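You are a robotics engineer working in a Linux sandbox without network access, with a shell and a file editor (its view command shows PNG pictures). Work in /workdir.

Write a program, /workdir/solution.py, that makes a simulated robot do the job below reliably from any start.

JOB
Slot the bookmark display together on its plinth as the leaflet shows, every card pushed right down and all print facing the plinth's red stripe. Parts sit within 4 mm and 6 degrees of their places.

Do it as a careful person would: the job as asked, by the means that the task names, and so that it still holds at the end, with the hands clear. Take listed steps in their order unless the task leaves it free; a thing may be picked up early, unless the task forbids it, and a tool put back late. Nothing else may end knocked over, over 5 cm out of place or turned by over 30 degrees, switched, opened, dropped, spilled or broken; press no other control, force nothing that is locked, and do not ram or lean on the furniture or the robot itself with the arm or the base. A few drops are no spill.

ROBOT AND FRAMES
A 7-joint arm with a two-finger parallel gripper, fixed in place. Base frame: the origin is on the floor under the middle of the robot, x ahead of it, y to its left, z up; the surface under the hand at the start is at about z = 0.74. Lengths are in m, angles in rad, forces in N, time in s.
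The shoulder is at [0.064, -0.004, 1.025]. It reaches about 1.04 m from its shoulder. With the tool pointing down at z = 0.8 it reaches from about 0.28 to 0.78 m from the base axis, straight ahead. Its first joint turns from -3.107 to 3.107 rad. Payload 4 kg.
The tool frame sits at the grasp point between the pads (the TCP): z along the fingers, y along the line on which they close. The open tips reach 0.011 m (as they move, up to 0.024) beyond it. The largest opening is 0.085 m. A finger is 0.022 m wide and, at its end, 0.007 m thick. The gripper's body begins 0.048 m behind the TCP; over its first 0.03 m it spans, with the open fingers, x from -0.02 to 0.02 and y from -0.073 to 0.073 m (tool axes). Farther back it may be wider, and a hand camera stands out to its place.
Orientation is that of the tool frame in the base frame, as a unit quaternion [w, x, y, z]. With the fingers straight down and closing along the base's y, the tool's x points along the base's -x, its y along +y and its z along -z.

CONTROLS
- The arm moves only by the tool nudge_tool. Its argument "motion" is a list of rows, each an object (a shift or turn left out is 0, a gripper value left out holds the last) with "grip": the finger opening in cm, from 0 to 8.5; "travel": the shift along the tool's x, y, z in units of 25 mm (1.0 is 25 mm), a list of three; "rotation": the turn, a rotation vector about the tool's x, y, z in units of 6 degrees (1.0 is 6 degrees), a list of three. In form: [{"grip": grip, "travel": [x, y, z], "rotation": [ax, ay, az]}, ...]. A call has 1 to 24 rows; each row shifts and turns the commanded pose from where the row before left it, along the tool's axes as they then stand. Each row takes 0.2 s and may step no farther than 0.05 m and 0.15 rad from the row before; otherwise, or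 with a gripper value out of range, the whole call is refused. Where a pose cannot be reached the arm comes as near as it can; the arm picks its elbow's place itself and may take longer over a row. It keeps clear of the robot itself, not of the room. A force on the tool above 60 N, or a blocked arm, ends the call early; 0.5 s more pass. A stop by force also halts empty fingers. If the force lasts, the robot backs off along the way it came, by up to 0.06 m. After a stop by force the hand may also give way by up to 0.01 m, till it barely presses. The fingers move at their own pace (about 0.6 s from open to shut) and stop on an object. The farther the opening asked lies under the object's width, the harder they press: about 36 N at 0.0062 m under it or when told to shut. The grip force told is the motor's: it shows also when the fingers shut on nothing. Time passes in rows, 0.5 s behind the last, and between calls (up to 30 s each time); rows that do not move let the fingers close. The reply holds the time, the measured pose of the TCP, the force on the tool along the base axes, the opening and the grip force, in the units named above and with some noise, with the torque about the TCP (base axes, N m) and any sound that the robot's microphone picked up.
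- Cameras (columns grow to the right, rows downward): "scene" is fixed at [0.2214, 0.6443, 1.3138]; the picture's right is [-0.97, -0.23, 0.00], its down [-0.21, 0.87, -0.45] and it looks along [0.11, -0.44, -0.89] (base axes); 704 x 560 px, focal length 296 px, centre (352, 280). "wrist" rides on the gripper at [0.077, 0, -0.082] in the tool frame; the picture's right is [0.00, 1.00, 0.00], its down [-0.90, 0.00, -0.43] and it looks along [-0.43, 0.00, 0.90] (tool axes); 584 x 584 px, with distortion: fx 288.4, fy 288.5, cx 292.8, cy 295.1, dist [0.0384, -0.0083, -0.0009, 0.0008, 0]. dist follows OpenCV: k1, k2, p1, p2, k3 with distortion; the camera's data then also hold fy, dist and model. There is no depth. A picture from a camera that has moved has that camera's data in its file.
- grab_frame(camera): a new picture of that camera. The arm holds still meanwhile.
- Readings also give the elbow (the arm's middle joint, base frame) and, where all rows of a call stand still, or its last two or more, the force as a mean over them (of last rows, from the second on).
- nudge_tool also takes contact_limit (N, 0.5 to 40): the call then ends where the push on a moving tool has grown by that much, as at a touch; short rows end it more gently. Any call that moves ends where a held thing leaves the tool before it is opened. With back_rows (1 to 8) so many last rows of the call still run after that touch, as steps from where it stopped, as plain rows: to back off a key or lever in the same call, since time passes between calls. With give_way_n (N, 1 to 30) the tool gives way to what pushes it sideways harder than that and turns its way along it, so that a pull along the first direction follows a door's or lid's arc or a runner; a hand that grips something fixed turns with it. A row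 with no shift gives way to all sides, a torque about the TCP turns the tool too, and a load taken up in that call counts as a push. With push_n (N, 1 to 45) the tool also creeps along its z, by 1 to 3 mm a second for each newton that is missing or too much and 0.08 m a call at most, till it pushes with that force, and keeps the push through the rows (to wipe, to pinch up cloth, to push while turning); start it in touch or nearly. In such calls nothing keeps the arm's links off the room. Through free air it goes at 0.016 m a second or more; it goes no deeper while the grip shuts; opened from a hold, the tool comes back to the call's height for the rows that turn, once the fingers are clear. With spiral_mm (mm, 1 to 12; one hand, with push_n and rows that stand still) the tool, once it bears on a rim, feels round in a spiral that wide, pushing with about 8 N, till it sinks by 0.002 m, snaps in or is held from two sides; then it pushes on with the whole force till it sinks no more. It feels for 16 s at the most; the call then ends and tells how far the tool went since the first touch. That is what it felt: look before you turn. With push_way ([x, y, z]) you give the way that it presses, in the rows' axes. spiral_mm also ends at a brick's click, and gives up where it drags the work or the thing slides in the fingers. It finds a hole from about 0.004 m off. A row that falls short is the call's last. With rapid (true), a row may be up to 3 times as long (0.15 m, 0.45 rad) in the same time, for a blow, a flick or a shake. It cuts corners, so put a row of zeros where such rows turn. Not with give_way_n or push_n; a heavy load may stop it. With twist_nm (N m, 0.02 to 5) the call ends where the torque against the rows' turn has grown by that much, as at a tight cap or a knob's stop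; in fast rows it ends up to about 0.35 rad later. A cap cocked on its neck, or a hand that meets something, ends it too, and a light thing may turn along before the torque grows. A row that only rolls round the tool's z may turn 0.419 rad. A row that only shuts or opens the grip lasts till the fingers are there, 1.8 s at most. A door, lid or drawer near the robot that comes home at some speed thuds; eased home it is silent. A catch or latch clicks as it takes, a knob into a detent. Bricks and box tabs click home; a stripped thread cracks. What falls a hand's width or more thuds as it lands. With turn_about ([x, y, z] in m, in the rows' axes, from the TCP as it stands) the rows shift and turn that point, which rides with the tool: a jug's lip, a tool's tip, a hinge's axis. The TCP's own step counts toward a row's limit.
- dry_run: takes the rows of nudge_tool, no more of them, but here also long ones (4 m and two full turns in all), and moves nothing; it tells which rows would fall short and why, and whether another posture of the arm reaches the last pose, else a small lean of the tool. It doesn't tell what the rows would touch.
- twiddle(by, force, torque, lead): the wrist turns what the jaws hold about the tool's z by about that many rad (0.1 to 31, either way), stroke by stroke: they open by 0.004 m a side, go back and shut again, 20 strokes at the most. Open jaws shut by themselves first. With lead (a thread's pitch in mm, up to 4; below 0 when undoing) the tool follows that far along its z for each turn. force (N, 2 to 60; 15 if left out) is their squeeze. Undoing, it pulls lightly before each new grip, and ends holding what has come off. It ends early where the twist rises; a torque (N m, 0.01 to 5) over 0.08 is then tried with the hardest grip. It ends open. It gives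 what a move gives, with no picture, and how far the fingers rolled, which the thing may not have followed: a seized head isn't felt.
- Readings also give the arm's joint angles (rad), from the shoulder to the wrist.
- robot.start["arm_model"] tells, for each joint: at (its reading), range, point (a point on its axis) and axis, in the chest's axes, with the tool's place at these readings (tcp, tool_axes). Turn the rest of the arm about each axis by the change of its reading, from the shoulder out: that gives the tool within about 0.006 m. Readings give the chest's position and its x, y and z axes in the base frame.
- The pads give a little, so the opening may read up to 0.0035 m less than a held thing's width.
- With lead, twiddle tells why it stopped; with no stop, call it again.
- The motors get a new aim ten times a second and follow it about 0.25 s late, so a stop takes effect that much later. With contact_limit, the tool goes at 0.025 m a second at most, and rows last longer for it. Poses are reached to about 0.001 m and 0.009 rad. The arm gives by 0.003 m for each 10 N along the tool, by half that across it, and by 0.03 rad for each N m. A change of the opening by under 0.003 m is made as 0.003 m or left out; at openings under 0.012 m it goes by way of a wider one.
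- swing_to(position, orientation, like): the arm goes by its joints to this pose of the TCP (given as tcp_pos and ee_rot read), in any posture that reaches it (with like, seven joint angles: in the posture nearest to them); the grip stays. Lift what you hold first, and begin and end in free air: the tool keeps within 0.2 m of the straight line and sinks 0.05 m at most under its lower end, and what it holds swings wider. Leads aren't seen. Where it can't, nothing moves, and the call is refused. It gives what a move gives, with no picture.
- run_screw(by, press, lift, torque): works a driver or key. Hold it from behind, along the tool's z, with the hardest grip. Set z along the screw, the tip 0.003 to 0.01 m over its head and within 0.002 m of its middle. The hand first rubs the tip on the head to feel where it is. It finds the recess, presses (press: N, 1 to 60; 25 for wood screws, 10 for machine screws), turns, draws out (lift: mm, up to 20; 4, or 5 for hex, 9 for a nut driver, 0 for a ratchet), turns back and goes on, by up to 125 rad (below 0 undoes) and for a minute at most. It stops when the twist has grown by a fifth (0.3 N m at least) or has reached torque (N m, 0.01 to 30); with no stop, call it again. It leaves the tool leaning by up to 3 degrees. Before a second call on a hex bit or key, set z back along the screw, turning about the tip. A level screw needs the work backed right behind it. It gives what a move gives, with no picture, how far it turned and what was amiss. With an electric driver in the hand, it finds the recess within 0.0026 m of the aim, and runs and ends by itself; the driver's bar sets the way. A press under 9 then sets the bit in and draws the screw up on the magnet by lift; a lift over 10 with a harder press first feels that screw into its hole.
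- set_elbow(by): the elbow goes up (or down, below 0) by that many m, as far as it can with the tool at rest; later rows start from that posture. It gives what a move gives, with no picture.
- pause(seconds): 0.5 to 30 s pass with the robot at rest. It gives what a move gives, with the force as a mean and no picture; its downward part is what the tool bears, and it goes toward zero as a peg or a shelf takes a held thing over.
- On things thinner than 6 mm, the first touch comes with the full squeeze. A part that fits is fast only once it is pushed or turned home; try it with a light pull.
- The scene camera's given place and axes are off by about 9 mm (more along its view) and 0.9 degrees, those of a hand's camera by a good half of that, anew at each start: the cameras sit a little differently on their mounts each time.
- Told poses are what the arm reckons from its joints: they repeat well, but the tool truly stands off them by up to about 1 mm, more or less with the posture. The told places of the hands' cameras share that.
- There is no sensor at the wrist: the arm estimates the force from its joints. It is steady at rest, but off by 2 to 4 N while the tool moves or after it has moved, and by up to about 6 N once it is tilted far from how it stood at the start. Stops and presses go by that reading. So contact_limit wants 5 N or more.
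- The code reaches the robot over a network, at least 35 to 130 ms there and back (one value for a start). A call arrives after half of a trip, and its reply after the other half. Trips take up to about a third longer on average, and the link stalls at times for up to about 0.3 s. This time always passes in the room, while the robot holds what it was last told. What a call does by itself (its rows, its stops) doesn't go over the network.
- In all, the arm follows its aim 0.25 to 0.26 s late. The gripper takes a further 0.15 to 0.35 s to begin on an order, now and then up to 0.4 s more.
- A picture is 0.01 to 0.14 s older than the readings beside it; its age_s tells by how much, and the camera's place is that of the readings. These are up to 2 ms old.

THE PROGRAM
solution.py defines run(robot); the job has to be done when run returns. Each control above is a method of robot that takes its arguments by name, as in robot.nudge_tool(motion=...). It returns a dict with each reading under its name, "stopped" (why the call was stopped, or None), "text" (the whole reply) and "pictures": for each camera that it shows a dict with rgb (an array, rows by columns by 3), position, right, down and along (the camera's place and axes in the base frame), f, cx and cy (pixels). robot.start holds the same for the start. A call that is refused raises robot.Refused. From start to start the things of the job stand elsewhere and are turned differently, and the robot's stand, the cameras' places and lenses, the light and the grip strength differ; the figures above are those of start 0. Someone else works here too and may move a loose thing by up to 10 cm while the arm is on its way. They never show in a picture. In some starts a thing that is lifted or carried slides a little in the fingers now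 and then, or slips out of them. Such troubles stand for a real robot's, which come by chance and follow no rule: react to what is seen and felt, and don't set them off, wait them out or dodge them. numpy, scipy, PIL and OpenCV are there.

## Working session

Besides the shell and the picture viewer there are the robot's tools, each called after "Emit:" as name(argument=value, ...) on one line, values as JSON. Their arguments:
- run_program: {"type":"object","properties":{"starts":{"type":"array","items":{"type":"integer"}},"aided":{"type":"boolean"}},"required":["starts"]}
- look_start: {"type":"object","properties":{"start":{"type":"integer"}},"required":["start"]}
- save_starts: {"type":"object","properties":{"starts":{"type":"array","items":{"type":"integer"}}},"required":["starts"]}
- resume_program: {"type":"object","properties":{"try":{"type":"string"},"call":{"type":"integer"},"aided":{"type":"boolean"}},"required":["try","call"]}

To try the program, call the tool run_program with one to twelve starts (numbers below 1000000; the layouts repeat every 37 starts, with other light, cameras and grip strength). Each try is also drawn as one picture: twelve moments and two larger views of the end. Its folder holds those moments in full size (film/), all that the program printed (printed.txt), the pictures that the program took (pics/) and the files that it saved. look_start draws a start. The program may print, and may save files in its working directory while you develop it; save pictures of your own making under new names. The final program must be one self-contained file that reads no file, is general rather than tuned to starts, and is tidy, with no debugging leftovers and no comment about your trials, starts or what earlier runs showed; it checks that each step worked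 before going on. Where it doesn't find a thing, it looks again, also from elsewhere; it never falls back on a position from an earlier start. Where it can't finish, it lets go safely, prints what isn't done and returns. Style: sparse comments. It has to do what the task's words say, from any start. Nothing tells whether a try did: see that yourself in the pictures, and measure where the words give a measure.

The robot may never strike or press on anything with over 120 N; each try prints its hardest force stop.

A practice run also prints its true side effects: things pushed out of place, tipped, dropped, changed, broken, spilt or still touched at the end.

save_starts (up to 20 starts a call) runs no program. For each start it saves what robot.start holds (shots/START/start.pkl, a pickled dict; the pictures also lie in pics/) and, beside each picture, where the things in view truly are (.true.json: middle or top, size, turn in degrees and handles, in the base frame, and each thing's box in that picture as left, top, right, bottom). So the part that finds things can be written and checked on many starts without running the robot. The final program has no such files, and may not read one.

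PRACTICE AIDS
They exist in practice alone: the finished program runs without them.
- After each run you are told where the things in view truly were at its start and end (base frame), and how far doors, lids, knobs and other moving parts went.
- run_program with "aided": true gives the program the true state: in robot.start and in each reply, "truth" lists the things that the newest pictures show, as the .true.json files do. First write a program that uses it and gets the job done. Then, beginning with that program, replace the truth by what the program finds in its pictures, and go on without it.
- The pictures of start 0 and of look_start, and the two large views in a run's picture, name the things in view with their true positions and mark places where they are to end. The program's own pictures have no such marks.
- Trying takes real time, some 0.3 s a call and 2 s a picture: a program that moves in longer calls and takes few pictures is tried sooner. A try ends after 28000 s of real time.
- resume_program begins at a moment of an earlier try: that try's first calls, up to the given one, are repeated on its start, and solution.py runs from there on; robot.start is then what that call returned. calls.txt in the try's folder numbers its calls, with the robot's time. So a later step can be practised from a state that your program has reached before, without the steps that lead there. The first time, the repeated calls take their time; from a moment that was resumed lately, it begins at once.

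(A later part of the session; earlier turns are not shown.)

```bash
cd /workdir; cat src/*.py > solution.py; python3 - <<'E'
import ast,re,collections
s=open('/workdir/solution.py').read(); t=ast.parse(s)
words=collections.Counter(re.findall(r'\w+',s))
names=set()
for n in ast.walk(t):
    if isinstance(n,(ast.FunctionDef,ast.ClassDef)): names.add(n.name)
    if isinstance(n,ast.alias): names.add(n.asname or n.name)
    if isinstance(n,ast.Name) and isinstance(n.ctx,ast.Store): names.add(n.id)
    if isinstance(n,ast.Attribute) and isinstance(n.ctx,ast.Store): names.add(n.attr)
print([n for n in names if words[n]<2])
for f in ast.walk(t):
    if isinstance(f,ast.FunctionDef):
        st={n.id for n in ast.walk(f) if isinstance(n,ast.Name) and isinstance(n.ctx,ast.Store)}|{a.arg for a in f.args.args}
        ld={n.id for n in ast.walk(f) if isinstance(n,ast.Name) and isinstance(n.ctx,ast.Load)}
        if st-ld-{'_','self'}: print(f.name,st-ld-{'_','self'})
attrs_st={n.attr for n in ast.walk(t) if isinstance(n,ast.Attribute) and isinstance(n.ctx,ast.Store)}
attrs_ld={n.attr for n in ast.walk(t) if isinstance(n,ast.Attribute) and isinstance(n.ctx,ast.Load)}
print(attrs_st-attrs_ld, max(map(len,s.splitlines())), len(s.splitlines()))
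E
grep -n "print(\|open(\|#" solution.py; sed -n '/def best_slide/,/^PLINTH = /p' solution.py; cp solution.py dev/final_094.py
```

```text
['run']
search {'score'}
update {'view'}
set() 134 1743
660:# Logs of red over green and of blue over green, against the table's, and how far they may stray.
1742:        print(f"Not done: {why}. Still to slot in: {', '.join(card.name for card in to_do)}.")
    def best_slide(self):
        """The tool's way for sliding the card toward the table's edge, from as near its middle as may be."""
        slab, slope = self.slab, np.linalg.norm(self.card.pose[:2, 1])
        if slope > 0.45:
            return None
        relief, beside = Relief(self), slab.rim(0.01)[0] + (SLOT * MM, 0, 0)
        slots = beside[(slab.distance(beside) > MM) & (slab.distance(beside + (3.5 * MM, 0, 0)) < 0)]
        face = slab.face(0.013)
        inner = face[self.hull.depth_at(face[:, ::2]) > 0.03]
        for spots, hook, brush in ((slots if slope > 0.025 else [], 12 * DEG, 0), (face, 0, 0), (inner, 0, 0.011)):
            for spot in sorted(spots, key=lambda spot: np.linalg.norm(spot - slab.weight)):
                if way := Slide(self, relief, spot, hook, brush).way():
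                    return way


class Relief:
    """How high the things round a lying card stand over the table, up to 4 cm. What overhangs the card is left out."""

    CELL = 4 * MM

    def __init__(self, planner):
        self.origin = planner.edge @ pose((-0.7, -0.15, 0))
        grid = np.stack(np.meshgrid(np.arange(0, 1.4, self.CELL), np.arange(0, 0.7, self.CELL), 0), -1)[:, :, 0]
        floor, lying = apply(self.origin, grid), planner.card.pose
        heights = np.max([z * (clearance(planner.room, floor + (0, 0, z)) < 2.5 * MM) for z in np.arange(14) * 3 * MM], 0)
        card = (lying[:3, 3] - floor) @ lying[:3, 1] / lying[2, 1]
        under = planner.slab.distance(apply(inv(lying), floor + card[..., None] * (0, 0, 1))) < self.CELL
        heights[under] = np.clip(card - planner.slab.half, 0, heights)[under]
        self.maps = np.float32(np.dstack([cv2.dilate(heights, np.ones((size, size))) for size in (1, 3, 5, 9)]))

    def at(self, points):
        """The heights at the points, then the greatest ones within 4, 8 and 16 mm of them."""
        return sample(self.maps, apply(inv(self.origin), points)[:, :2] / self.CELL, cv2.INTER_NEAREST).T


class Slide:
    """Finds a way to slide a lying card, under the shut fingertips, till it sticks out over the table's edge.

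    Stops are cells of a grid: along the edge, and toward it. The card rides over what it lies on,
    but never uphill, which would shove that along. With a hook, the hand leans by that angle so that
    a corner of the fingertips sits in a slot, and the way ends once the card is down on the table.
    `brush` is how deep the card's rim may brush things in a tight gap."""

    CELL, STEP_UP = 0.01, 5 * MM

    def __init__(self, planner, relief, spot, hook, brush):
        self.planner, self.arm, self.relief, self.hook = planner, planner.arm, relief, hook
        lying, edge = planner.card.pose, planner.edge
        self.spot = np.r_[apply(lying, spot)[:2], TABLE_Z]
        levelled = pose(turn=np.cross(lying[:3, 1] * np.sign(lying[2, 1]), (0, 0, 1)))
        self.points = apply(levelled, (planner.skin - spot) @ lying[:3, :3].T)
        self.core = planner.hull.depth_at(planner.skin[:, ::2]) > brush - MM
        self.top = apply(lying, planner.skin)[:, 2].max() - TABLE_Z
        self.along, inward, _ = apply(inv(edge) @ lying, [spot, planner.slab.weight]).min(0) - (0, 0.014, 0)
        self.rows = max(round(inward / self.CELL), 1)
        self.step = edge[:3, :2] * (self.CELL, -inward / self.rows)
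        self.ground, self.rest = cache(self.ground), cache(self.rest)

    def ground(self, cell):
        return self.relief.at(self.spot + self.step @ cell + self.points)

    def rest(self, cell):
        """The height of the pressed card's underside at the spot, and its slope."""
        terms = np.insert(self.points[self.core, :2], 0, 1, axis=1)
        plane = linprog((1, 0, 0), -terms, -self.ground(cell)[0, self.core], bounds=(-0.45, 0.45)).x
        return plane[0], plane[1:]

    def propped(self, cell):
        return self.rest(cell)[0] > 0.1 * MM

    def tool(self, cell, stance, above=0.0):
        at = self.spot + self.step @ cell + (0, 0, self.rest(cell)[0] + 2 * self.planner.slab.half + above)
        T = pointing_down(at, stance[0]) @ pose(turn=(*stance[1:], 0))
        tip = -np.sign(T[2, :3].round(6)) * (0.011, 0.007, fingertip(0))
        return self.arm.within_reach(T @ inv(pose(tip)), tip)

    def way(self):
        """The tool's poses along the way, or None."""
        if self.hook and not self.propped((0, 0)):
            return None
        queue, seen = [], set()
        headings = self.arm.azimuth(self.spot) + np.arange(-135, 136, 45) * DEG
        for stance in product(headings, {-self.hook, self.hook}, {-self.hook, self.hook}):
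            descent = [self.tool((0, 0), stance, above) for above in np.arange(0.2, 0.005, -0.01)]
            if self.planner.margins(np.array(descent), 0).min() > MM:
                queue.append((0, 0, stance, [(0, 0)]))
        while queue:
            _, cost, stance, cells = heappop(queue)
            i, j = cells[-1]
            if j == self.rows and len(cells) > 7:
                count = sum(map(self.propped, cells)) + 2 if self.hook else len(cells)
                return [self.tool(cell, stance) for cell in cells[:count]]
            height, slope = self.rest((i, j))
            passable = np.minimum(height + self.points[:, :2] @ slope, self.top) + self.STEP_UP
            for cell in product((i - 1, i, i + 1), (j - 1, j, min(j + 1, self.rows))):
                hits, *near = self.ground(cell) > passable
                if hits[self.core].any() or (cell, stance) in seen or self.rest(cell)[0] > height + 0.4 * MM:
                    continue
                seen.add((cell, stance))
                T = self.tool(cell, stance, 0.01)
                room = self.planner.margins(T, 0)
                if room > 0 and T[2, 2] < -0.87 and abs(self.along + cell[0] * self.CELL) < 0.5:
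                    risk = 4 * hits.sum() + np.any(near, 1) @ (12, 6, 2) + 6 * max(1 - room / 0.01, 0)
                    total = cost + np.hypot(cell[0] - i, cell[1] - j) * (1 + risk)
                    heappush(queue, (total + 1.5 * (self.rows - cell[1]), total, stance, cells + [cell]))


PLINTH = [("plinth", np.eye(4)), ("block", pose((0, 0, -0.006), (np.pi / 2, 0, 0)))]
```

Emit:
run_program(starts=[66,67,68,69,70,71,72,73,74,75,76,77])

```text
start 66: the program ran to its end; ended at 415 s after 198 calls; force stops 0; side effects: none; picture: runs/094_start66/film.png
truly, at the start (base frame, m): display plinth middle [0.455, 0.438, 0.746], turned 162.0 degrees; yellow tier card middle [0.559, 0.214, 0.781], turned -73.0 degrees; orange tier card middle [0.605, 0.228, 0.793], turned -73.0 degrees; red tier card middle [0.651, 0.242, 0.804], turned -73.0 degrees; header card middle [0.697, 0.256, 0.818], turned -73.0 degrees; side card middle [0.278, 0.495, 0.809], turned -55.0 degrees; side card middle [0.214, 0.585, 0.809], turned -55.0 degrees; divider card middle [0.238, 0.534, 0.813], turned -55.0 degrees; grooved card holder middle [0.246, 0.54, 0.753], turned 35.0 degrees
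truly, at the end (base frame, m): display plinth middle [0.455, 0.439, 0.746], turned 162.0 degrees; yellow tier card middle [0.47, 0.485, 0.787], turned 162.0 degrees; orange tier card middle [0.458, 0.448, 0.799], turned 162.0 degrees; red tier card middle [0.446, 0.412, 0.81], turned 162.0 degrees; header card middle [0.44, 0.393, 0.88], turned 162.0 degrees; side card middle [0.396, 0.459, 0.804], turned 162.0 degrees; side card middle [0.514, 0.42, 0.804], turned 162.0 degrees; divider card middle [0.459, 0.449, 0.819], turned 162.0 degrees; bookmark display leaflet middle [0.649, 0.573, 0.873], turned -46.0 degrees; grooved card holder middle [0.246, 0.54, 0.753], turned 35.0 degrees; grooved card holder middle [0.628, 0.235, 0.753], turned -73.0 degrees

start 67: the program ran to its end; ended at 864 s after 352 calls; force stops 0; side effects: none; picture: runs/094_start67/film.png
truly, at the start (base frame, m): display plinth middle [0.436, 0.486, 0.746], turned -160.0 degrees; yellow tier card middle [0.504, 0.2, 0.781], turned -49.0 degrees; orange tier card middle [0.54, 0.231, 0.793], turned -49.0 degrees; red tier card middle [0.577, 0.263, 0.804], turned -49.0 degrees; header card middle [0.613, 0.294, 0.818], turned -49.0 degrees; side card middle [0.256, 0.528, 0.809], turned -58.0 degrees; side card middle [0.199, 0.622, 0.809], turned -58.0 degrees; divider card middle [0.219, 0.57, 0.813], turned -58.0 degrees; grooved card holder middle [0.227, 0.575, 0.753], turned 32.0 degrees
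truly, at the end (base frame, m): display plinth middle [0.434, 0.485, 0.746], turned -161.0 degrees; yellow tier card middle [0.418, 0.53, 0.787], turned -161.0 degrees; orange tier card middle [0.431, 0.493, 0.799], turned -161.0 degrees; red tier card middle [0.443, 0.457, 0.81], turned -161.0 degrees; header card middle [0.45, 0.439, 0.88], turned -160.0 degrees; side card middle [0.375, 0.464, 0.804], turned -161.0 degrees; side card middle [0.492, 0.505, 0.804], turned -161.0 degrees; divider card middle [0.43, 0.494, 0.819], turned -160.0 degrees; grooved card holder middle [0.227, 0.573, 0.753], turned 32.0 degrees; bookmark display leaflet middle [0.682, 0.637, 0.873], turned -51.0 degrees; grooved card holder middle [0.559, 0.247, 0.753], turned -48.0 degrees

start 68: the program ran to its end; ended at 412 s after 199 calls; force stops 0; side effects: none; picture: runs/094_start68/film.png
truly, at the start (base frame, m): display plinth middle [0.375, 0.348, 0.746], turned 130.0 degrees; yellow tier card middle [0.453, 0.163, 0.781], turned -61.0 degrees; orange tier card middle [0.495, 0.187, 0.793], turned -61.0 degrees; red tier card middle [0.537, 0.21, 0.804], turned -61.0 degrees; header card middle [0.579, 0.233, 0.818], turned -61.0 degrees; side card middle [0.274, 0.517, 0.809], turned -31.0 degrees; side card middle [0.18, 0.574, 0.809], turned -31.0 degrees; divider card middle [0.222, 0.537, 0.813], turned -31.0 degrees; grooved card holder middle [0.227, 0.546, 0.753], turned 59.0 degrees; grooved card holder middle [0.516, 0.198, 0.753], turned -61.0 degrees; bookmark display leaflet middle [0.638, 0.509, 0.873], turned -35.0 degrees
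truly, at the end (base frame, m): display plinth middle [0.375, 0.348, 0.746], turned 129.0 degrees; yellow tier card middle [0.412, 0.378, 0.787], turned 129.0 degrees; orange tier card middle [0.382, 0.354, 0.799], turned 129.0 degrees; red tier card middle [0.353, 0.33, 0.81], turned 129.0 degrees; header card middle [0.338, 0.317, 0.88], turned 129.0 degrees; side card middle [0.337, 0.396, 0.804], turned 129.0 degrees; side card middle [0.415, 0.3, 0.804], turned 129.0 degrees; divider card middle [0.383, 0.354, 0.819], turned 129.0 degrees; grooved card holder middle [0.517, 0.199, 0.753], turned -62.0 degrees; bookmark display leaflet middle [0.638, 0.509, 0.873], turned -35.0 degrees; grooved card holder middle [0.227, 0.546, 0.753], turned 58.0 degrees

start 69: the program ran to its end; ended at 363 s after 192 calls; force stops 0; side effects: none; picture: runs/094_start69/film.png
truly, at the start (base frame, m): display plinth middle [0.372, 0.47, 0.746], turned -99.0 degrees; yellow tier card middle [0.482, 0.245, 0.781], turned -66.0 degrees; orange tier card middle [0.526, 0.264, 0.793], turned -66.0 degrees; red tier card middle [0.57, 0.284, 0.804], turned -66.0 degrees; header card middle [0.614, 0.303, 0.818], turned -66.0 degrees; side card middle [0.187, 0.534, 0.809], turned -59.0 degrees; side card middle [0.13, 0.629, 0.809], turned -59.0 degrees; divider card middle [0.15, 0.576, 0.813], turned -59.0 degrees; grooved card holder middle [0.548, 0.274, 0.753], turned -66.0 degrees
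truly, at the end (base frame, m): display plinth middle [0.372, 0.47, 0.746], turned -99.0 degrees; yellow tier card middle [0.326, 0.477, 0.787], turned -99.0 degrees; orange tier card middle [0.364, 0.471, 0.799], turned -99.0 degrees; red tier card middle [0.402, 0.465, 0.81], turned -99.0 degrees; header card middle [0.421, 0.462, 0.88], turned -99.0 degrees; side card middle [0.363, 0.408, 0.804], turned -99.0 degrees; side card middle [0.382, 0.531, 0.804], turned -99.0 degrees; divider card middle [0.363, 0.471, 0.819], turned -99.0 degrees; grooved card holder middle [0.159, 0.58, 0.753], turned 31.0 degrees; bookmark display leaflet middle [0.585, 0.623, 0.873], turned -38.0 degrees; grooved card holder middle [0.547, 0.274, 0.753], turned -66.0 degrees

start 70: the program ran to its end; ended at 344 s after 192 calls; force stops 0; side effects: none; picture: runs/094_start70/film.png
truly, at the start (base frame, m): display plinth middle [0.395, 0.381, 0.746], turned -31.0 degrees; yellow tier card middle [0.529, 0.188, 0.781], turned -36.0 degrees; orange tier card middle [0.557, 0.227, 0.793], turned -36.0 degrees; red tier card middle [0.585, 0.266, 0.804], turned -36.0 degrees; header card middle [0.613, 0.305, 0.818], turned -36.0 degrees; side card middle [0.227, 0.508, 0.809], turned -74.0 degrees; side card middle [0.197, 0.614, 0.809], turned -74.0 degrees; divider card middle [0.202, 0.559, 0.813], turned -74.0 degrees; grooved card holder middle [0.571, 0.246, 0.753], turned -36.0 degrees; bookmark display leaflet middle [0.621, 0.587, 0.873], turned -44.0 degrees
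truly, at the end (base frame, m): display plinth middle [0.395, 0.381, 0.746], turned -31.0 degrees; yellow tier card middle [0.371, 0.34, 0.787], turned -30.0 degrees; orange tier card middle [0.391, 0.374, 0.799], turned -30.0 degrees; red tier card middle [0.41, 0.406, 0.81], turned -30.0 degrees; header card middle [0.42, 0.424, 0.88], turned -30.0 degrees; side card middle [0.449, 0.35, 0.804], turned -30.0 degrees; side card middle [0.342, 0.413, 0.804], turned -30.0 degrees; divider card middle [0.391, 0.373, 0.819], turned -30.0 degrees; grooved card holder middle [0.571, 0.246, 0.753], turned -35.0 degrees; grooved card holder middle [0.213, 0.558, 0.753], turned 16.0 degrees; bookmark display leaflet middle [0.621, 0.587, 0.873], turned -44.0 degrees

start 71: the program ran to its end; ended at 471 s after 212 calls; force stops 0; side effects: none; picture: runs/094_start71/film.png
truly, at the start (base frame, m): display plinth middle [0.279, 0.36, 0.746], turned 144.0 degrees; yellow tier card middle [0.45, 0.262, 0.781], turned -49.0 degrees; orange tier card middle [0.486, 0.294, 0.793], turned -49.0 degrees; red tier card middle [0.522, 0.325, 0.804], turned -49.0 degrees; header card middle [0.558, 0.357, 0.818], turned -49.0 degrees; side card middle [0.158, 0.524, 0.809], turned -50.0 degrees; side card middle [0.088, 0.608, 0.809], turned -50.0 degrees; divider card middle [0.115, 0.56, 0.813], turned -50.0 degrees; grooved card holder middle [0.123, 0.566, 0.753], turned 40.0 degrees; bookmark display leaflet middle [0.4, 0.66, 0.873], turned -28.0 degrees; grooved card holder middle [0.504, 0.31, 0.753], turned -49.0 degrees
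truly, at the end (base frame, m): display plinth middle [0.28, 0.358, 0.746], turned 144.0 degrees; yellow tier card middle [0.307, 0.396, 0.787], turned 144.0 degrees; orange tier card middle [0.284, 0.365, 0.799], turned 144.0 degrees; red tier card middle [0.262, 0.334, 0.81], turned 144.0 degrees; header card middle [0.25, 0.318, 0.88], turned 144.0 degrees; side card middle [0.23, 0.395, 0.804], turned 144.0 degrees; side card middle [0.329, 0.321, 0.804], turned 144.0 degrees; divider card middle [0.285, 0.366, 0.819], turned 144.0 degrees; grooved card holder middle [0.503, 0.309, 0.753], turned -49.0 degrees; bookmark display leaflet middle [0.4, 0.66, 0.873], turned -28.0 degrees; grooved card holder middle [0.124, 0.564, 0.753], turned 40.0 degrees

start 72: the program ran to its end; ended at 421 s after 198 calls; force stops 0; side effects: none; picture: runs/094_start72/film.png
truly, at the start (base frame, m): display plinth middle [0.419, 0.408, 0.746], turned 165.0 degrees; yellow tier card middle [0.548, 0.149, 0.781], turned -36.0 degrees; orange tier card middle [0.577, 0.188, 0.793], turned -36.0 degrees; red tier card middle [0.605, 0.227, 0.804], turned -36.0 degrees; header card middle [0.633, 0.265, 0.818], turned -36.0 degrees; side card middle [0.245, 0.46, 0.809], turned -45.0 degrees; side card middle [0.167, 0.537, 0.809], turned -45.0 degrees; divider card middle [0.199, 0.491, 0.813], turned -45.0 degrees; grooved card holder middle [0.591, 0.207, 0.753], turned -36.0 degrees
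truly, at the end (base frame, m): display plinth middle [0.419, 0.409, 0.746], turned 165.0 degrees; yellow tier card middle [0.432, 0.455, 0.787], turned 165.0 degrees; orange tier card middle [0.422, 0.418, 0.799], turned 165.0 degrees; red tier card middle [0.412, 0.381, 0.81], turned 165.0 degrees; header card middle [0.406, 0.362, 0.88], turned 165.0 degrees; side card middle [0.359, 0.425, 0.804], turned 165.0 degrees; side card middle [0.479, 0.393, 0.804], turned 165.0 degrees; divider card middle [0.422, 0.419, 0.819], turned 165.0 degrees; grooved card holder middle [0.206, 0.498, 0.753], turned 46.0 degrees; bookmark display leaflet middle [0.687, 0.537, 0.873], turned -39.0 degrees; grooved card holder middle [0.591, 0.207, 0.753], turned -36.0 degrees

start 73: the program ran to its end; ended at 386 s after 192 calls; force stops 0; side effects: none; picture: runs/094_start73/film.png
truly, at the start (base frame, m): display plinth middle [0.328, 0.411, 0.746], turned -40.0 degrees; yellow tier card middle [0.421, 0.147, 0.781], turned -53.0 degrees; orange tier card middle [0.459, 0.176, 0.793], turned -53.0 degrees; red tier card middle [0.498, 0.205, 0.804], turned -53.0 degrees; header card middle [0.536, 0.234, 0.818], turned -53.0 degrees; side card middle [0.218, 0.541, 0.809], turned -26.0 degrees; side card middle [0.119, 0.589, 0.809], turned -26.0 degrees; divider card middle [0.164, 0.556, 0.813], turned -26.0 degrees; grooved card holder middle [0.479, 0.191, 0.753], turned -53.0 degrees
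truly, at the end (base frame, m): display plinth middle [0.328, 0.411, 0.746], turned -40.0 degrees; yellow tier card middle [0.298, 0.375, 0.787], turned -40.0 degrees; orange tier card middle [0.323, 0.405, 0.799], turned -40.0 degrees; red tier card middle [0.347, 0.434, 0.81], turned -40.0 degrees; header card middle [0.359, 0.45, 0.88], turned -40.0 degrees; side card middle [0.376, 0.372, 0.804], turned -40.0 degrees; side card middle [0.281, 0.451, 0.804], turned -40.0 degrees; divider card middle [0.322, 0.404, 0.819], turned -40.0 degrees; grooved card holder middle [0.479, 0.191, 0.753], turned -53.0 degrees; grooved card holder middle [0.169, 0.565, 0.753], turned 64.0 degrees; bookmark display leaflet middle [0.544, 0.676, 0.873], turned -63.0 degrees

start 74: the program ran to its end; ended at 432 s after 198 calls; force stops 0; side effects: none; picture: runs/094_start74/film.png
truly, at the start (base frame, m): display plinth middle [0.407, 0.468, 0.746], turned 134.0 degrees; yellow tier card middle [0.576, 0.238, 0.781], turned -26.0 degrees; orange tier card middle [0.597, 0.282, 0.793], turned -26.0 degrees; red tier card middle [0.618, 0.325, 0.804], turned -26.0 degrees; header card middle [0.639, 0.368, 0.818], turned -26.0 degrees; side card middle [0.334, 0.633, 0.809], turned -13.0 degrees; side card middle [0.226, 0.658, 0.809], turned -13.0 degrees; divider card middle [0.278, 0.635, 0.813], turned -13.0 degrees; grooved card holder middle [0.608, 0.303, 0.753], turned -26.0 degrees
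truly, at the end (base frame, m): display plinth middle [0.407, 0.469, 0.746], turned 134.0 degrees; yellow tier card middle [0.442, 0.503, 0.787], turned 135.0 degrees; orange tier card middle [0.415, 0.475, 0.799], turned 134.0 degrees; red tier card middle [0.387, 0.449, 0.81], turned 134.0 degrees; header card middle [0.372, 0.435, 0.88], turned 134.0 degrees; side card middle [0.364, 0.513, 0.804], turned 134.0 degrees; side card middle [0.451, 0.425, 0.804], turned 134.0 degrees; divider card middle [0.416, 0.476, 0.819], turned 134.0 degrees; bookmark display leaflet middle [0.572, 0.691, 0.873], turned -41.0 degrees; grooved card holder middle [0.608, 0.303, 0.753], turned -26.0 degrees; grooved card holder middle [0.28, 0.645, 0.753], turned 77.0 degrees

start 75: the program ran to its end; ended at 359 s after 191 calls; force stops 0; side effects: none; picture: runs/094_start75/film.png
truly, at the start (base frame, m): display plinth middle [0.34, 0.463, 0.746], turned -25.0 degrees; yellow tier card middle [0.431, 0.254, 0.781], turned -50.0 degrees; orange tier card middle [0.467, 0.285, 0.793], turned -50.0 degrees; red tier card middle [0.504, 0.316, 0.804], turned -50.0 degrees; header card middle [0.541, 0.347, 0.818], turned -50.0 degrees; side card middle [0.173, 0.546, 0.809], turned -48.0 degrees; side card middle [0.099, 0.627, 0.809], turned -48.0 degrees; divider card middle [0.128, 0.58, 0.813], turned -48.0 degrees; grooved card holder middle [0.486, 0.3, 0.753], turned -50.0 degrees
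truly, at the end (base frame, m): display plinth middle [0.339, 0.463, 0.746], turned -26.0 degrees; yellow tier card middle [0.318, 0.421, 0.787], turned -26.0 degrees; orange tier card middle [0.336, 0.456, 0.799], turned -26.0 degrees; red tier card middle [0.352, 0.49, 0.81], turned -26.0 degrees; header card middle [0.361, 0.508, 0.88], turned -26.0 degrees; side card middle [0.395, 0.437, 0.804], turned -26.0 degrees; side card middle [0.284, 0.491, 0.804], turned -26.0 degrees; divider card middle [0.335, 0.455, 0.819], turned -26.0 degrees; bookmark display leaflet middle [0.532, 0.61, 0.873], turned -54.0 degrees; grooved card holder middle [0.136, 0.586, 0.753], turned 40.0 degrees; grooved card holder middle [0.486, 0.3, 0.753], turned -51.0 degrees

start 76: the program ran to its end; ended at 399 s after 198 calls; force stops 0; side effects: none; picture: runs/094_start76/film.png
truly, at the start (base frame, m): display plinth middle [0.381, 0.47, 0.746], turned 102.0 degrees; yellow tier card middle [0.461, 0.172, 0.781], turned -47.0 degrees; orange tier card middle [0.496, 0.205, 0.793], turned -47.0 degrees; red tier card middle [0.531, 0.238, 0.804], turned -47.0 degrees; header card middle [0.566, 0.27, 0.818], turned -47.0 degrees; side card middle [0.222, 0.537, 0.809], turned -35.0 degrees; side card middle [0.133, 0.6, 0.809], turned -35.0 degrees; divider card middle [0.172, 0.56, 0.813], turned -35.0 degrees; grooved card holder middle [0.178, 0.568, 0.753], turned 55.0 degrees; grooved card holder middle [0.513, 0.221, 0.753], turned -47.0 degrees
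truly, at the end (base frame, m): display plinth middle [0.381, 0.471, 0.746], turned 101.0 degrees; yellow tier card middle [0.428, 0.48, 0.787], turned 101.0 degrees; orange tier card middle [0.39, 0.473, 0.799], turned 101.0 degrees; red tier card middle [0.353, 0.465, 0.81], turned 101.0 degrees; header card middle [0.333, 0.461, 0.88], turned 101.0 degrees; side card middle [0.369, 0.532, 0.804], turned 101.0 degrees; side card middle [0.393, 0.41, 0.804], turned 101.0 degrees; divider card middle [0.391, 0.472, 0.819], turned 101.0 degrees; bookmark display leaflet middle [0.661, 0.555, 0.873], turned -39.0 degrees; grooved card holder middle [0.514, 0.222, 0.753], turned -47.0 degrees; grooved card holder middle [0.178, 0.568, 0.753], turned 55.0 degrees

start 77: the program ran to its end; ended at 403 s after 195 calls; force stops 0; side effects: none; picture: runs/094_start77/film.png
truly, at the start (base frame, m): display plinth middle [0.35, 0.445, 0.746], turned 50.0 degrees; yellow tier card middle [0.442, 0.215, 0.781], turned -53.0 degrees; orange tier card middle [0.481, 0.244, 0.793], turned -53.0 degrees; red tier card middle [0.519, 0.273, 0.804], turned -53.0 degrees; header card middle [0.557, 0.302, 0.818], turned -53.0 degrees; side card middle [0.234, 0.575, 0.809], turned -31.0 degrees; side card middle [0.139, 0.631, 0.809], turned -31.0 degrees; divider card middle [0.181, 0.594, 0.813], turned -31.0 degrees; grooved card holder middle [0.186, 0.603, 0.753], turned 59.0 degrees
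truly, at the end (base frame, m): display plinth middle [0.35, 0.444, 0.746], turned 49.0 degrees; yellow tier card middle [0.386, 0.412, 0.787], turned 49.0 degrees; orange tier card middle [0.357, 0.437, 0.799], turned 49.0 degrees; red tier card middle [0.328, 0.462, 0.81], turned 49.0 degrees; header card middle [0.313, 0.476, 0.88], turned 49.0 degrees; side card middle [0.39, 0.491, 0.804], turned 49.0 degrees; side card middle [0.309, 0.397, 0.804], turned 49.0 degrees; divider card middle [0.358, 0.437, 0.819], turned 49.0 degrees; grooved card holder middle [0.502, 0.26, 0.753], turned -54.0 degrees; bookmark display leaflet middle [0.605, 0.617, 0.873], turned -37.0 degrees; grooved card holder middle [0.187, 0.603, 0.753], turned 58.0 degrees
```

```bash
cd /workdir; cat > dev/meas.py <<'E'
import numpy as np,sys
for l in sys.stdin:
    n,*v=l.split(); v=np.array(v,float); p=v[:2]; a=np.radians(v[2]); R=np.array([[np.cos(a),np.sin(a)],[-np.sin(a),np.cos(a)]])
    q=(v[3:].reshape(-1,2)-p)@R.T
    want=np.array([(0,-48),(0,-9),(0,29),(0,49),(62,0),(-62,0),(0,-10)])
    print(n,np.linalg.norm(q-want,axis=1).round(1))
E
python3 dev/meas.py <<'E'
66 455 439 162 470 485 458 448 446 412 440 393 396 459 514 420 459 449
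67 434 485 -161 418 530 431 493 443 457 450 439 375 464 492 505 430 494
68 375 348 129 412 378 382 354 353 330 338 317 337 396 415 300 383 354
69 372 470 -99 326 477 364 471 402 465 421 462 363 408 382 531 363 471
70 395 381 -31 371 340 391 374 410 406 420 424 449 350 342 413 391 373
71 280 358 144 307 396 284 365 262 334 250 318 230 395 329 321 285 366
72 419 409 165 432 455 422 418 412 381 406 362 359 425 479 393 422 419
73 328 411 -40 298 375 323 405 347 434 359 450 376 372 281 451 322 404
74 407 469 134 442 503 415 475 387 449 372 435 364 513 451 425 416 476
75 339 463 -26 318 421 336 456 352 490 361 508 395 437 284 491 335 455
76 381 471 101 428 480 390 473 353 465 333 461 369 532 393 410 391 472
77 350 444 49 386 412 357 437 328 462 313 476 390 491 309 397 358 437
E
cat runs/094_*/printed.txt; cmp solution.py runs/094_start66/solution.py && echo same
```

```text
66 [0.4 0.5 0.6 0.6 0.8 0.2 1. ]
67 [0.5 0.5 0.7 0.3 0.9 0.6 0.9]
68 [0.4 0.3 0.6 1.1 1.  1.  0.4]
69 [1.5 1.  1.4 0.7 1.  0.4 1. ]
70 [0.7 1.  0.2 1.  1.3 0.2 1.3]
71 [1.5 1.3 1.1 1.3 0.6 1.3 0.9]
72 [0.7 0.7 0.5 0.5 0.1 0.1 0.5]
73 [1.1 1.2 0.9 1.5 1.  0.5 0.8]
74 [0.8 1.5 0.9 0.3 0.6 1.1 1.8]
75 [1.1 1.4 1.  1.1 1.2 1.1 1.1]
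76 [0.2 0.3 0.7 0.7 0.2 0.2 0.9]
77 [0.6 1.1 1.  0.1 0.7 0.4 0.6]
same
```

View /workdir/runs/094_start67/film.png

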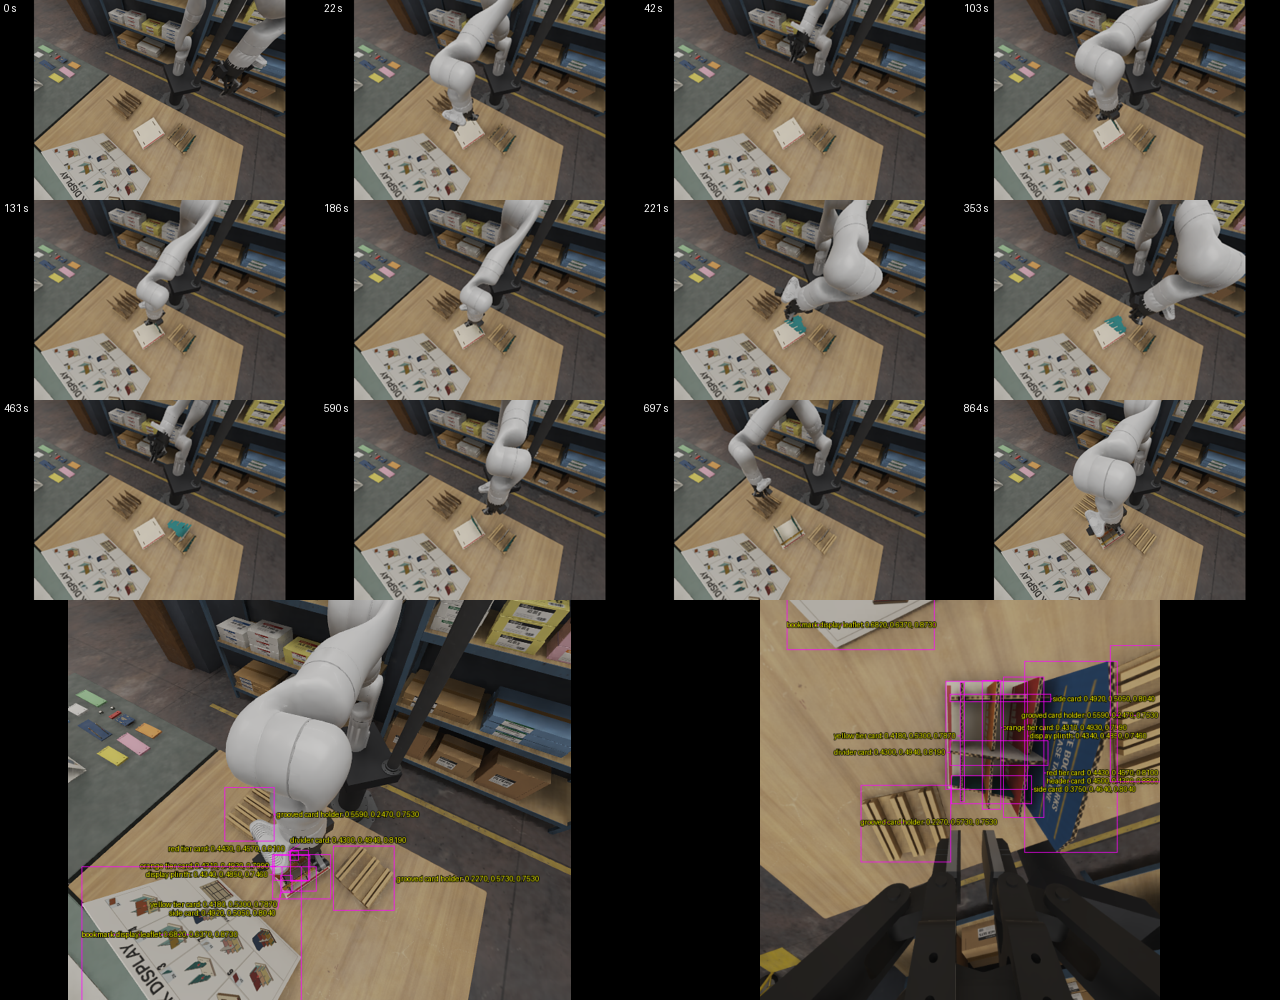

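View /workdir/runs/094_start71/film.png

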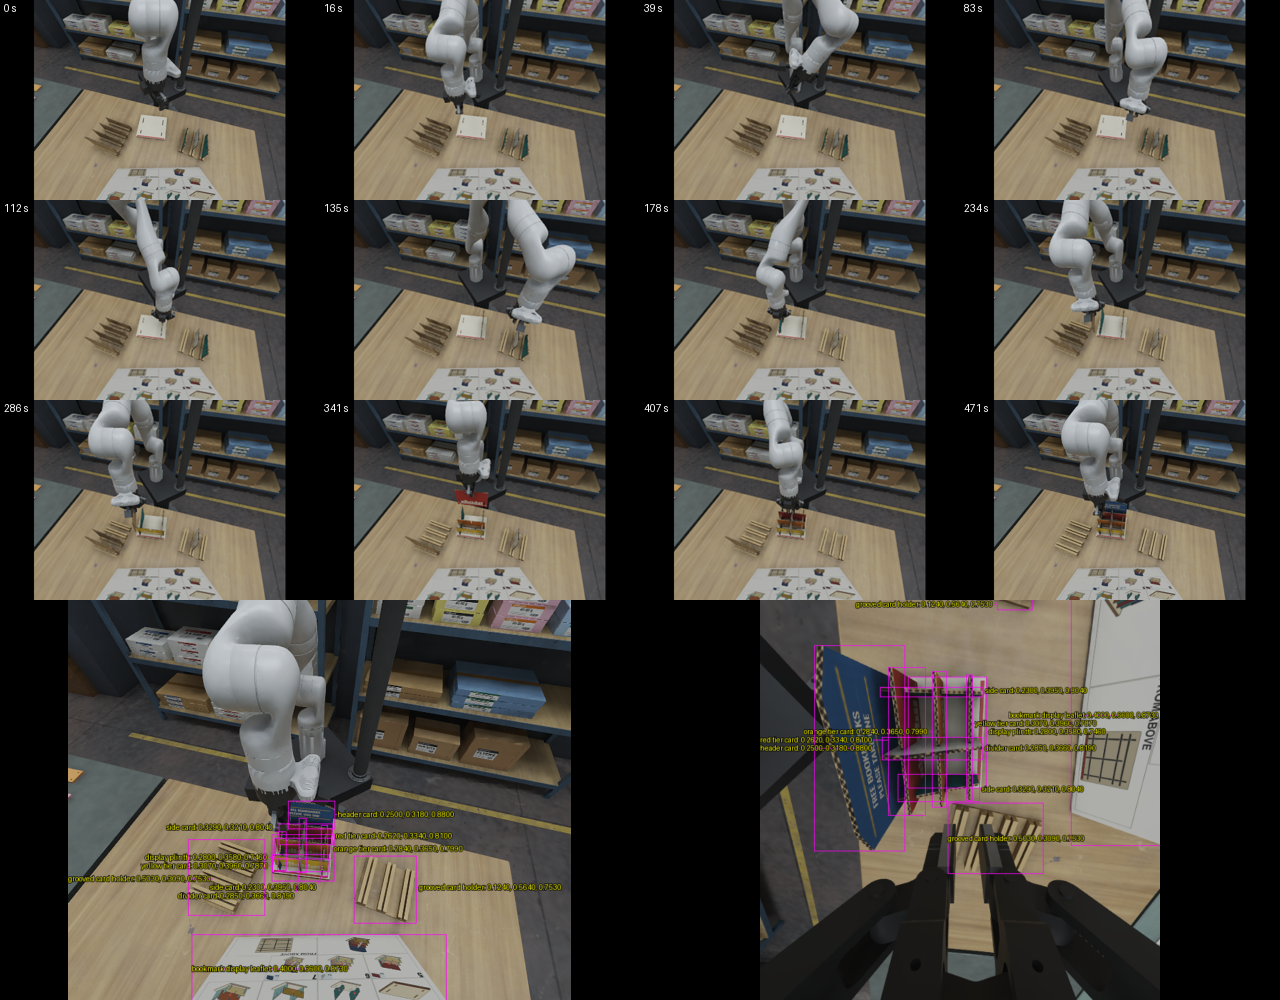

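```bash
cd /workdir; ./mk; sed -n 28,90p runs/094_start67/calls.txt | tr '\n' ';'; ls runs/094_start67/pics | grep png | head -40 | tr '\n' ' '
```

```text
28 91.2 s nudge_tool;29 91.2 s grab_frame;30 94.4 s nudge_tool;31 95.6 s nudge_tool;32 95.6 s grab_frame;33 96.8 s nudge_tool;34 96.9 s grab_frame;35 103.0 s nudge_tool;36 103.0 s grab_frame;37 110.7 s nudge_tool;38 110.8 s grab_frame;39 112.7 s nudge_tool;40 113.5 s nudge_tool;41 114.9 s nudge_tool;42 114.9 s grab_frame;43 116.8 s nudge_tool;44 117.5 s nudge_tool;45 124.2 s nudge_tool;46 124.2 s grab_frame;47 126.2 s nudge_tool;48 127.6 s nudge_tool;49 127.7 s grab_frame;50 129.6 s nudge_tool;51 130.8 s nudge_tool;52 130.8 s grab_frame;53 132.7 s nudge_tool;54 134.2 s nudge_tool;55 135.5 s nudge_tool;56 135.6 s grab_frame;57 137.3 s nudge_tool;58 138.0 s nudge_tool;59 155.2 s nudge_tool;60 155.2 s grab_frame;61 156.9 s nudge_tool;62 158.3 s nudge_tool;63 158.3 s grab_frame;64 160.2 s nudge_tool;65 161.5 s nudge_tool;66 161.6 s grab_frame;67 163.4 s nudge_tool;68 164.7 s nudge_tool;69 166.1 s nudge_tool;70 166.1 s grab_frame;71 167.7 s nudge_tool;72 168.6 s nudge_tool;73 185.9 s nudge_tool;74 186.0 s grab_frame;75 187.8 s nudge_tool;76 189.2 s nudge_tool;77 189.2 s grab_frame;78 190.9 s nudge_tool;79 192.2 s nudge_tool;80 192.2 s grab_frame;81 193.9 s nudge_tool;82 195.0 s nudge_tool;83 195.9 s nudge_tool;84 197.3 s nudge_tool;85 208.0 s swing_to;86 208.0 s grab_frame;87 212.8 s swing_to;88 212.9 s grab_frame;89 217.7 s swing_to;90 217.7 s grab_frame;000_scene.png 000_wrist.png 002_scene.png 005_wrist.png 009_wrist.png 014_wrist.png 019_wrist.png 023_wrist.png 026_wrist.png 028_wrist.png 031_wrist.png 035_wrist.png 037_wrist.png 041_wrist.png 043_wrist.png 046_wrist.png 049_wrist.png 053_wrist.png 059_wrist.png 062_wrist.png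 066_wrist.png 070_wrist.png 076_wrist.png 079_wrist.png 082_wrist.png 087_wrist.png 092_wrist.png 095_wrist.png 098_wrist.png 106_wrist.png 108_wrist.png 110_wrist.png 113_wrist.png 115_wrist.png 117_wrist.png 120_wrist.png 123_wrist.png 125_wrist.png 127_wrist.png 130_wrist.png 
```

Emit:
run_program(starts=[67,71], aided=true)

```text
start 67: the program ran to its end; ended at 403 s after 212 calls; force stops 0; side effects: none; picture: runs/095_start67/film.png
truly, at the start (base frame, m): display plinth middle [0.436, 0.486, 0.746], turned -160.0 degrees; yellow tier card middle [0.504, 0.2, 0.781], turned -49.0 degrees; orange tier card middle [0.54, 0.231, 0.793], turned -49.0 degrees; red tier card middle [0.577, 0.263, 0.804], turned -49.0 degrees; header card middle [0.613, 0.294, 0.818], turned -49.0 degrees; side card middle [0.256, 0.528, 0.809], turned -58.0 degrees; side card middle [0.199, 0.622, 0.809], turned -58.0 degrees; divider card middle [0.219, 0.57, 0.813], turned -58.0 degrees; grooved card holder middle [0.227, 0.575, 0.753], turned 32.0 degrees
truly, at the end (base frame, m): display plinth middle [0.436, 0.485, 0.746], turned -160.0 degrees; yellow tier card middle [0.419, 0.529, 0.787], turned -159.0 degrees; orange tier card middle [0.432, 0.492, 0.799], turned -159.0 degrees; red tier card middle [0.446, 0.457, 0.81], turned -159.0 degrees; header card middle [0.453, 0.438, 0.88], turned -159.0 degrees; side card middle [0.377, 0.462, 0.804], turned -159.0 degrees; side card middle [0.494, 0.506, 0.804], turned -159.0 degrees; divider card middle [0.432, 0.493, 0.819], turned -159.0 degrees; grooved card holder middle [0.229, 0.573, 0.753], turned 32.0 degrees; bookmark display leaflet middle [0.682, 0.637, 0.873],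 turned -51.0 degrees; grooved card holder middle [0.559, 0.248, 0.753], turned -49.0 degrees
  no lift header call 187
t 403.1 calls 212

start 71: the program ran to its end; ended at 453 s after 198 calls; force stops 0; side effects: none; picture: runs/095_start71/film.png
truly, at the start (base frame, m): display plinth middle [0.279, 0.36, 0.746], turned 144.0 degrees; yellow tier card middle [0.45, 0.262, 0.781], turned -49.0 degrees; orange tier card middle [0.486, 0.294, 0.793], turned -49.0 degrees; red tier card middle [0.522, 0.325, 0.804], turned -49.0 degrees; header card middle [0.558, 0.357, 0.818], turned -49.0 degrees; side card middle [0.158, 0.524, 0.809], turned -50.0 degrees; side card middle [0.088, 0.608, 0.809], turned -50.0 degrees; divider card middle [0.115, 0.56, 0.813], turned -50.0 degrees; grooved card holder middle [0.123, 0.566, 0.753], turned 40.0 degrees; bookmark display leaflet middle [0.4, 0.66, 0.873], turned -28.0 degrees; grooved card holder middle [0.504, 0.31, 0.753], turned -49.0 degrees
truly, at the end (base frame, m): display plinth middle [0.279, 0.358, 0.746], turned 144.0 degrees; yellow tier card middle [0.308, 0.397, 0.787], turned 144.0 degrees; orange tier card middle [0.285, 0.365, 0.799], turned 144.0 degrees; red tier card middle [0.262, 0.335, 0.81], turned 144.0 degrees; header card middle [0.25, 0.318, 0.88], turned 144.0 degrees; side card middle [0.229, 0.394, 0.804], turned 144.0 degrees; side card middle [0.329, 0.321, 0.804], turned 144.0 degrees; divider card middle [0.285, 0.367, 0.819], turned 144.0 degrees; grooved card holder middle [0.504, 0.31, 0.753], turned -50.0 degrees; bookmark display leaflet middle [0.4, 0.66, 0.873], turned -28.0 degrees; grooved card holder middle [0.124, 0.565, 0.753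], turned 40.0 degrees
t 453.4 calls 198
```

```bash
cd /workdir && cp dev/final_094.py solution.py && cat src/*.py | diff - solution.py && wc -l solution.py && ls runs/094_start67/pics | head -100 && sed -n 25,100p runs/094_start67/calls.txt | cut -c1-220
```

```text
1743 solution.py
000_scene.json
000_scene.png
000_wrist.json
000_wrist.png
002_scene.json
002_scene.png
005_wrist.json
005_wrist.png
009_wrist.json
009_wrist.png
014_wrist.json
014_wrist.png
019_wrist.json
019_wrist.png
023_wrist.json
023_wrist.png
026_wrist.json
026_wrist.png
028_wrist.json
028_wrist.png
031_wrist.json
031_wrist.png
035_wrist.json
035_wrist.png
037_wrist.json
037_wrist.png
041_wrist.json
041_wrist.png
043_wrist.json
043_wrist.png
046_wrist.json
046_wrist.png
049_wrist.json
049_wrist.png
053_wrist.json
053_wrist.png
059_wrist.json
059_wrist.png
062_wrist.json
062_wrist.png
066_wrist.json
066_wrist.png
070_wrist.json
070_wrist.png
076_wrist.json
076_wrist.png
079_wrist.json
079_wrist.png
082_wrist.json
082_wrist.png
087_wrist.json
087_wrist.png
092_wrist.json
092_wrist.png
095_wrist.json
095_wrist.png
098_wrist.json
098_wrist.png
106_wrist.json
106_wrist.png
108_wrist.json
108_wrist.png
110_wrist.json
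110_wrist.png
113_wrist.json
113_wrist.png
115_wrist.json
115_wrist.png
117_wrist.json
117_wrist.png
120_wrist.json
120_wrist.png
123_wrist.json
123_wrist.png
125_wrist.json
125_wrist.png
127_wrist.json
127_wrist.png
130_wrist.json
130_wrist.png
132_wrist.json
132_wrist.png
134_wrist.json
134_wrist.png
137_wrist.json
137_wrist.png
139_wrist.json
139_wrist.png
141_wrist.json
141_wrist.png
146_wrist.json
146_wrist.png
163_wrist.json
163_wrist.png
174_wrist.json
174_wrist.png
176_wrist.json
176_wrist.png
178_wrist.json
178_wrist.png
25 88.2 s swing_to
26 89.1 s nudge_tool
27 89.1 s grab_frame
28 91.2 s nudge_tool
29 91.2 s grab_frame
30 94.4 s nudge_tool
31 95.6 s nudge_tool
32 95.6 s grab_frame
33 96.8 s nudge_tool
34 96.9 s grab_frame
35 103.0 s nudge_tool
36 103.0 s grab_frame
37 110.7 s nudge_tool
38 110.8 s grab_frame
39 112.7 s nudge_tool
40 113.5 s nudge_tool
41 114.9 s nudge_tool
42 114.9 s grab_frame
43 116.8 s nudge_tool
44 117.5 s nudge_tool
45 124.2 s nudge_tool
46 124.2 s grab_frame
47 126.2 s nudge_tool
48 127.6 s nudge_tool
49 127.7 s grab_frame
50 129.6 s nudge_tool
51 130.8 s nudge_tool
52 130.8 s grab_frame
53 132.7 s nudge_tool
54 134.2 s nudge_tool
55 135.5 s nudge_tool
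56 135.6 s grab_frame
57 137.3 s nudge_tool
58 138.0 s nudge_tool
59 155.2 s nudge_tool
60 155.2 s grab_frame
61 156.9 s nudge_tool
62 158.3 s nudge_tool
63 158.3 s grab_frame
64 160.2 s nudge_tool
65 161.5 s nudge_tool
66 161.6 s grab_frame
67 163.4 s nudge_tool
68 164.7 s nudge_tool
69 166.1 s nudge_tool
70 166.1 s grab_frame
71 167.7 s nudge_tool
72 168.6 s nudge_tool
73 185.9 s nudge_tool
74 186.0 s grab_frame
75 187.8 s nudge_tool
76 189.2 s nudge_tool
77 189.2 s grab_frame
78 190.9 s nudge_tool
79 192.2 s nudge_tool
80 192.2 s grab_frame
81 193.9 s nudge_tool
82 195.0 s nudge_tool
83 195.9 s nudge_tool
84 197.3 s nudge_tool
85 208.0 s swing_to
86 208.0 s grab_frame
87 212.8 s swing_to
88 212.9 s grab_frame
89 217.7 s swing_to
90 217.7 s grab_frame
91 220.9 s swing_to
92 221.0 s grab_frame
93 226.9 s swing_to
94 226.9 s grab_frame
95 229.8 s swing_to
96 229.9 s grab_frame
97 235.7 s swing_to
98 235.7 s grab_frame
99 268.8 s swing_to
100 268.9 s grab_frame
```

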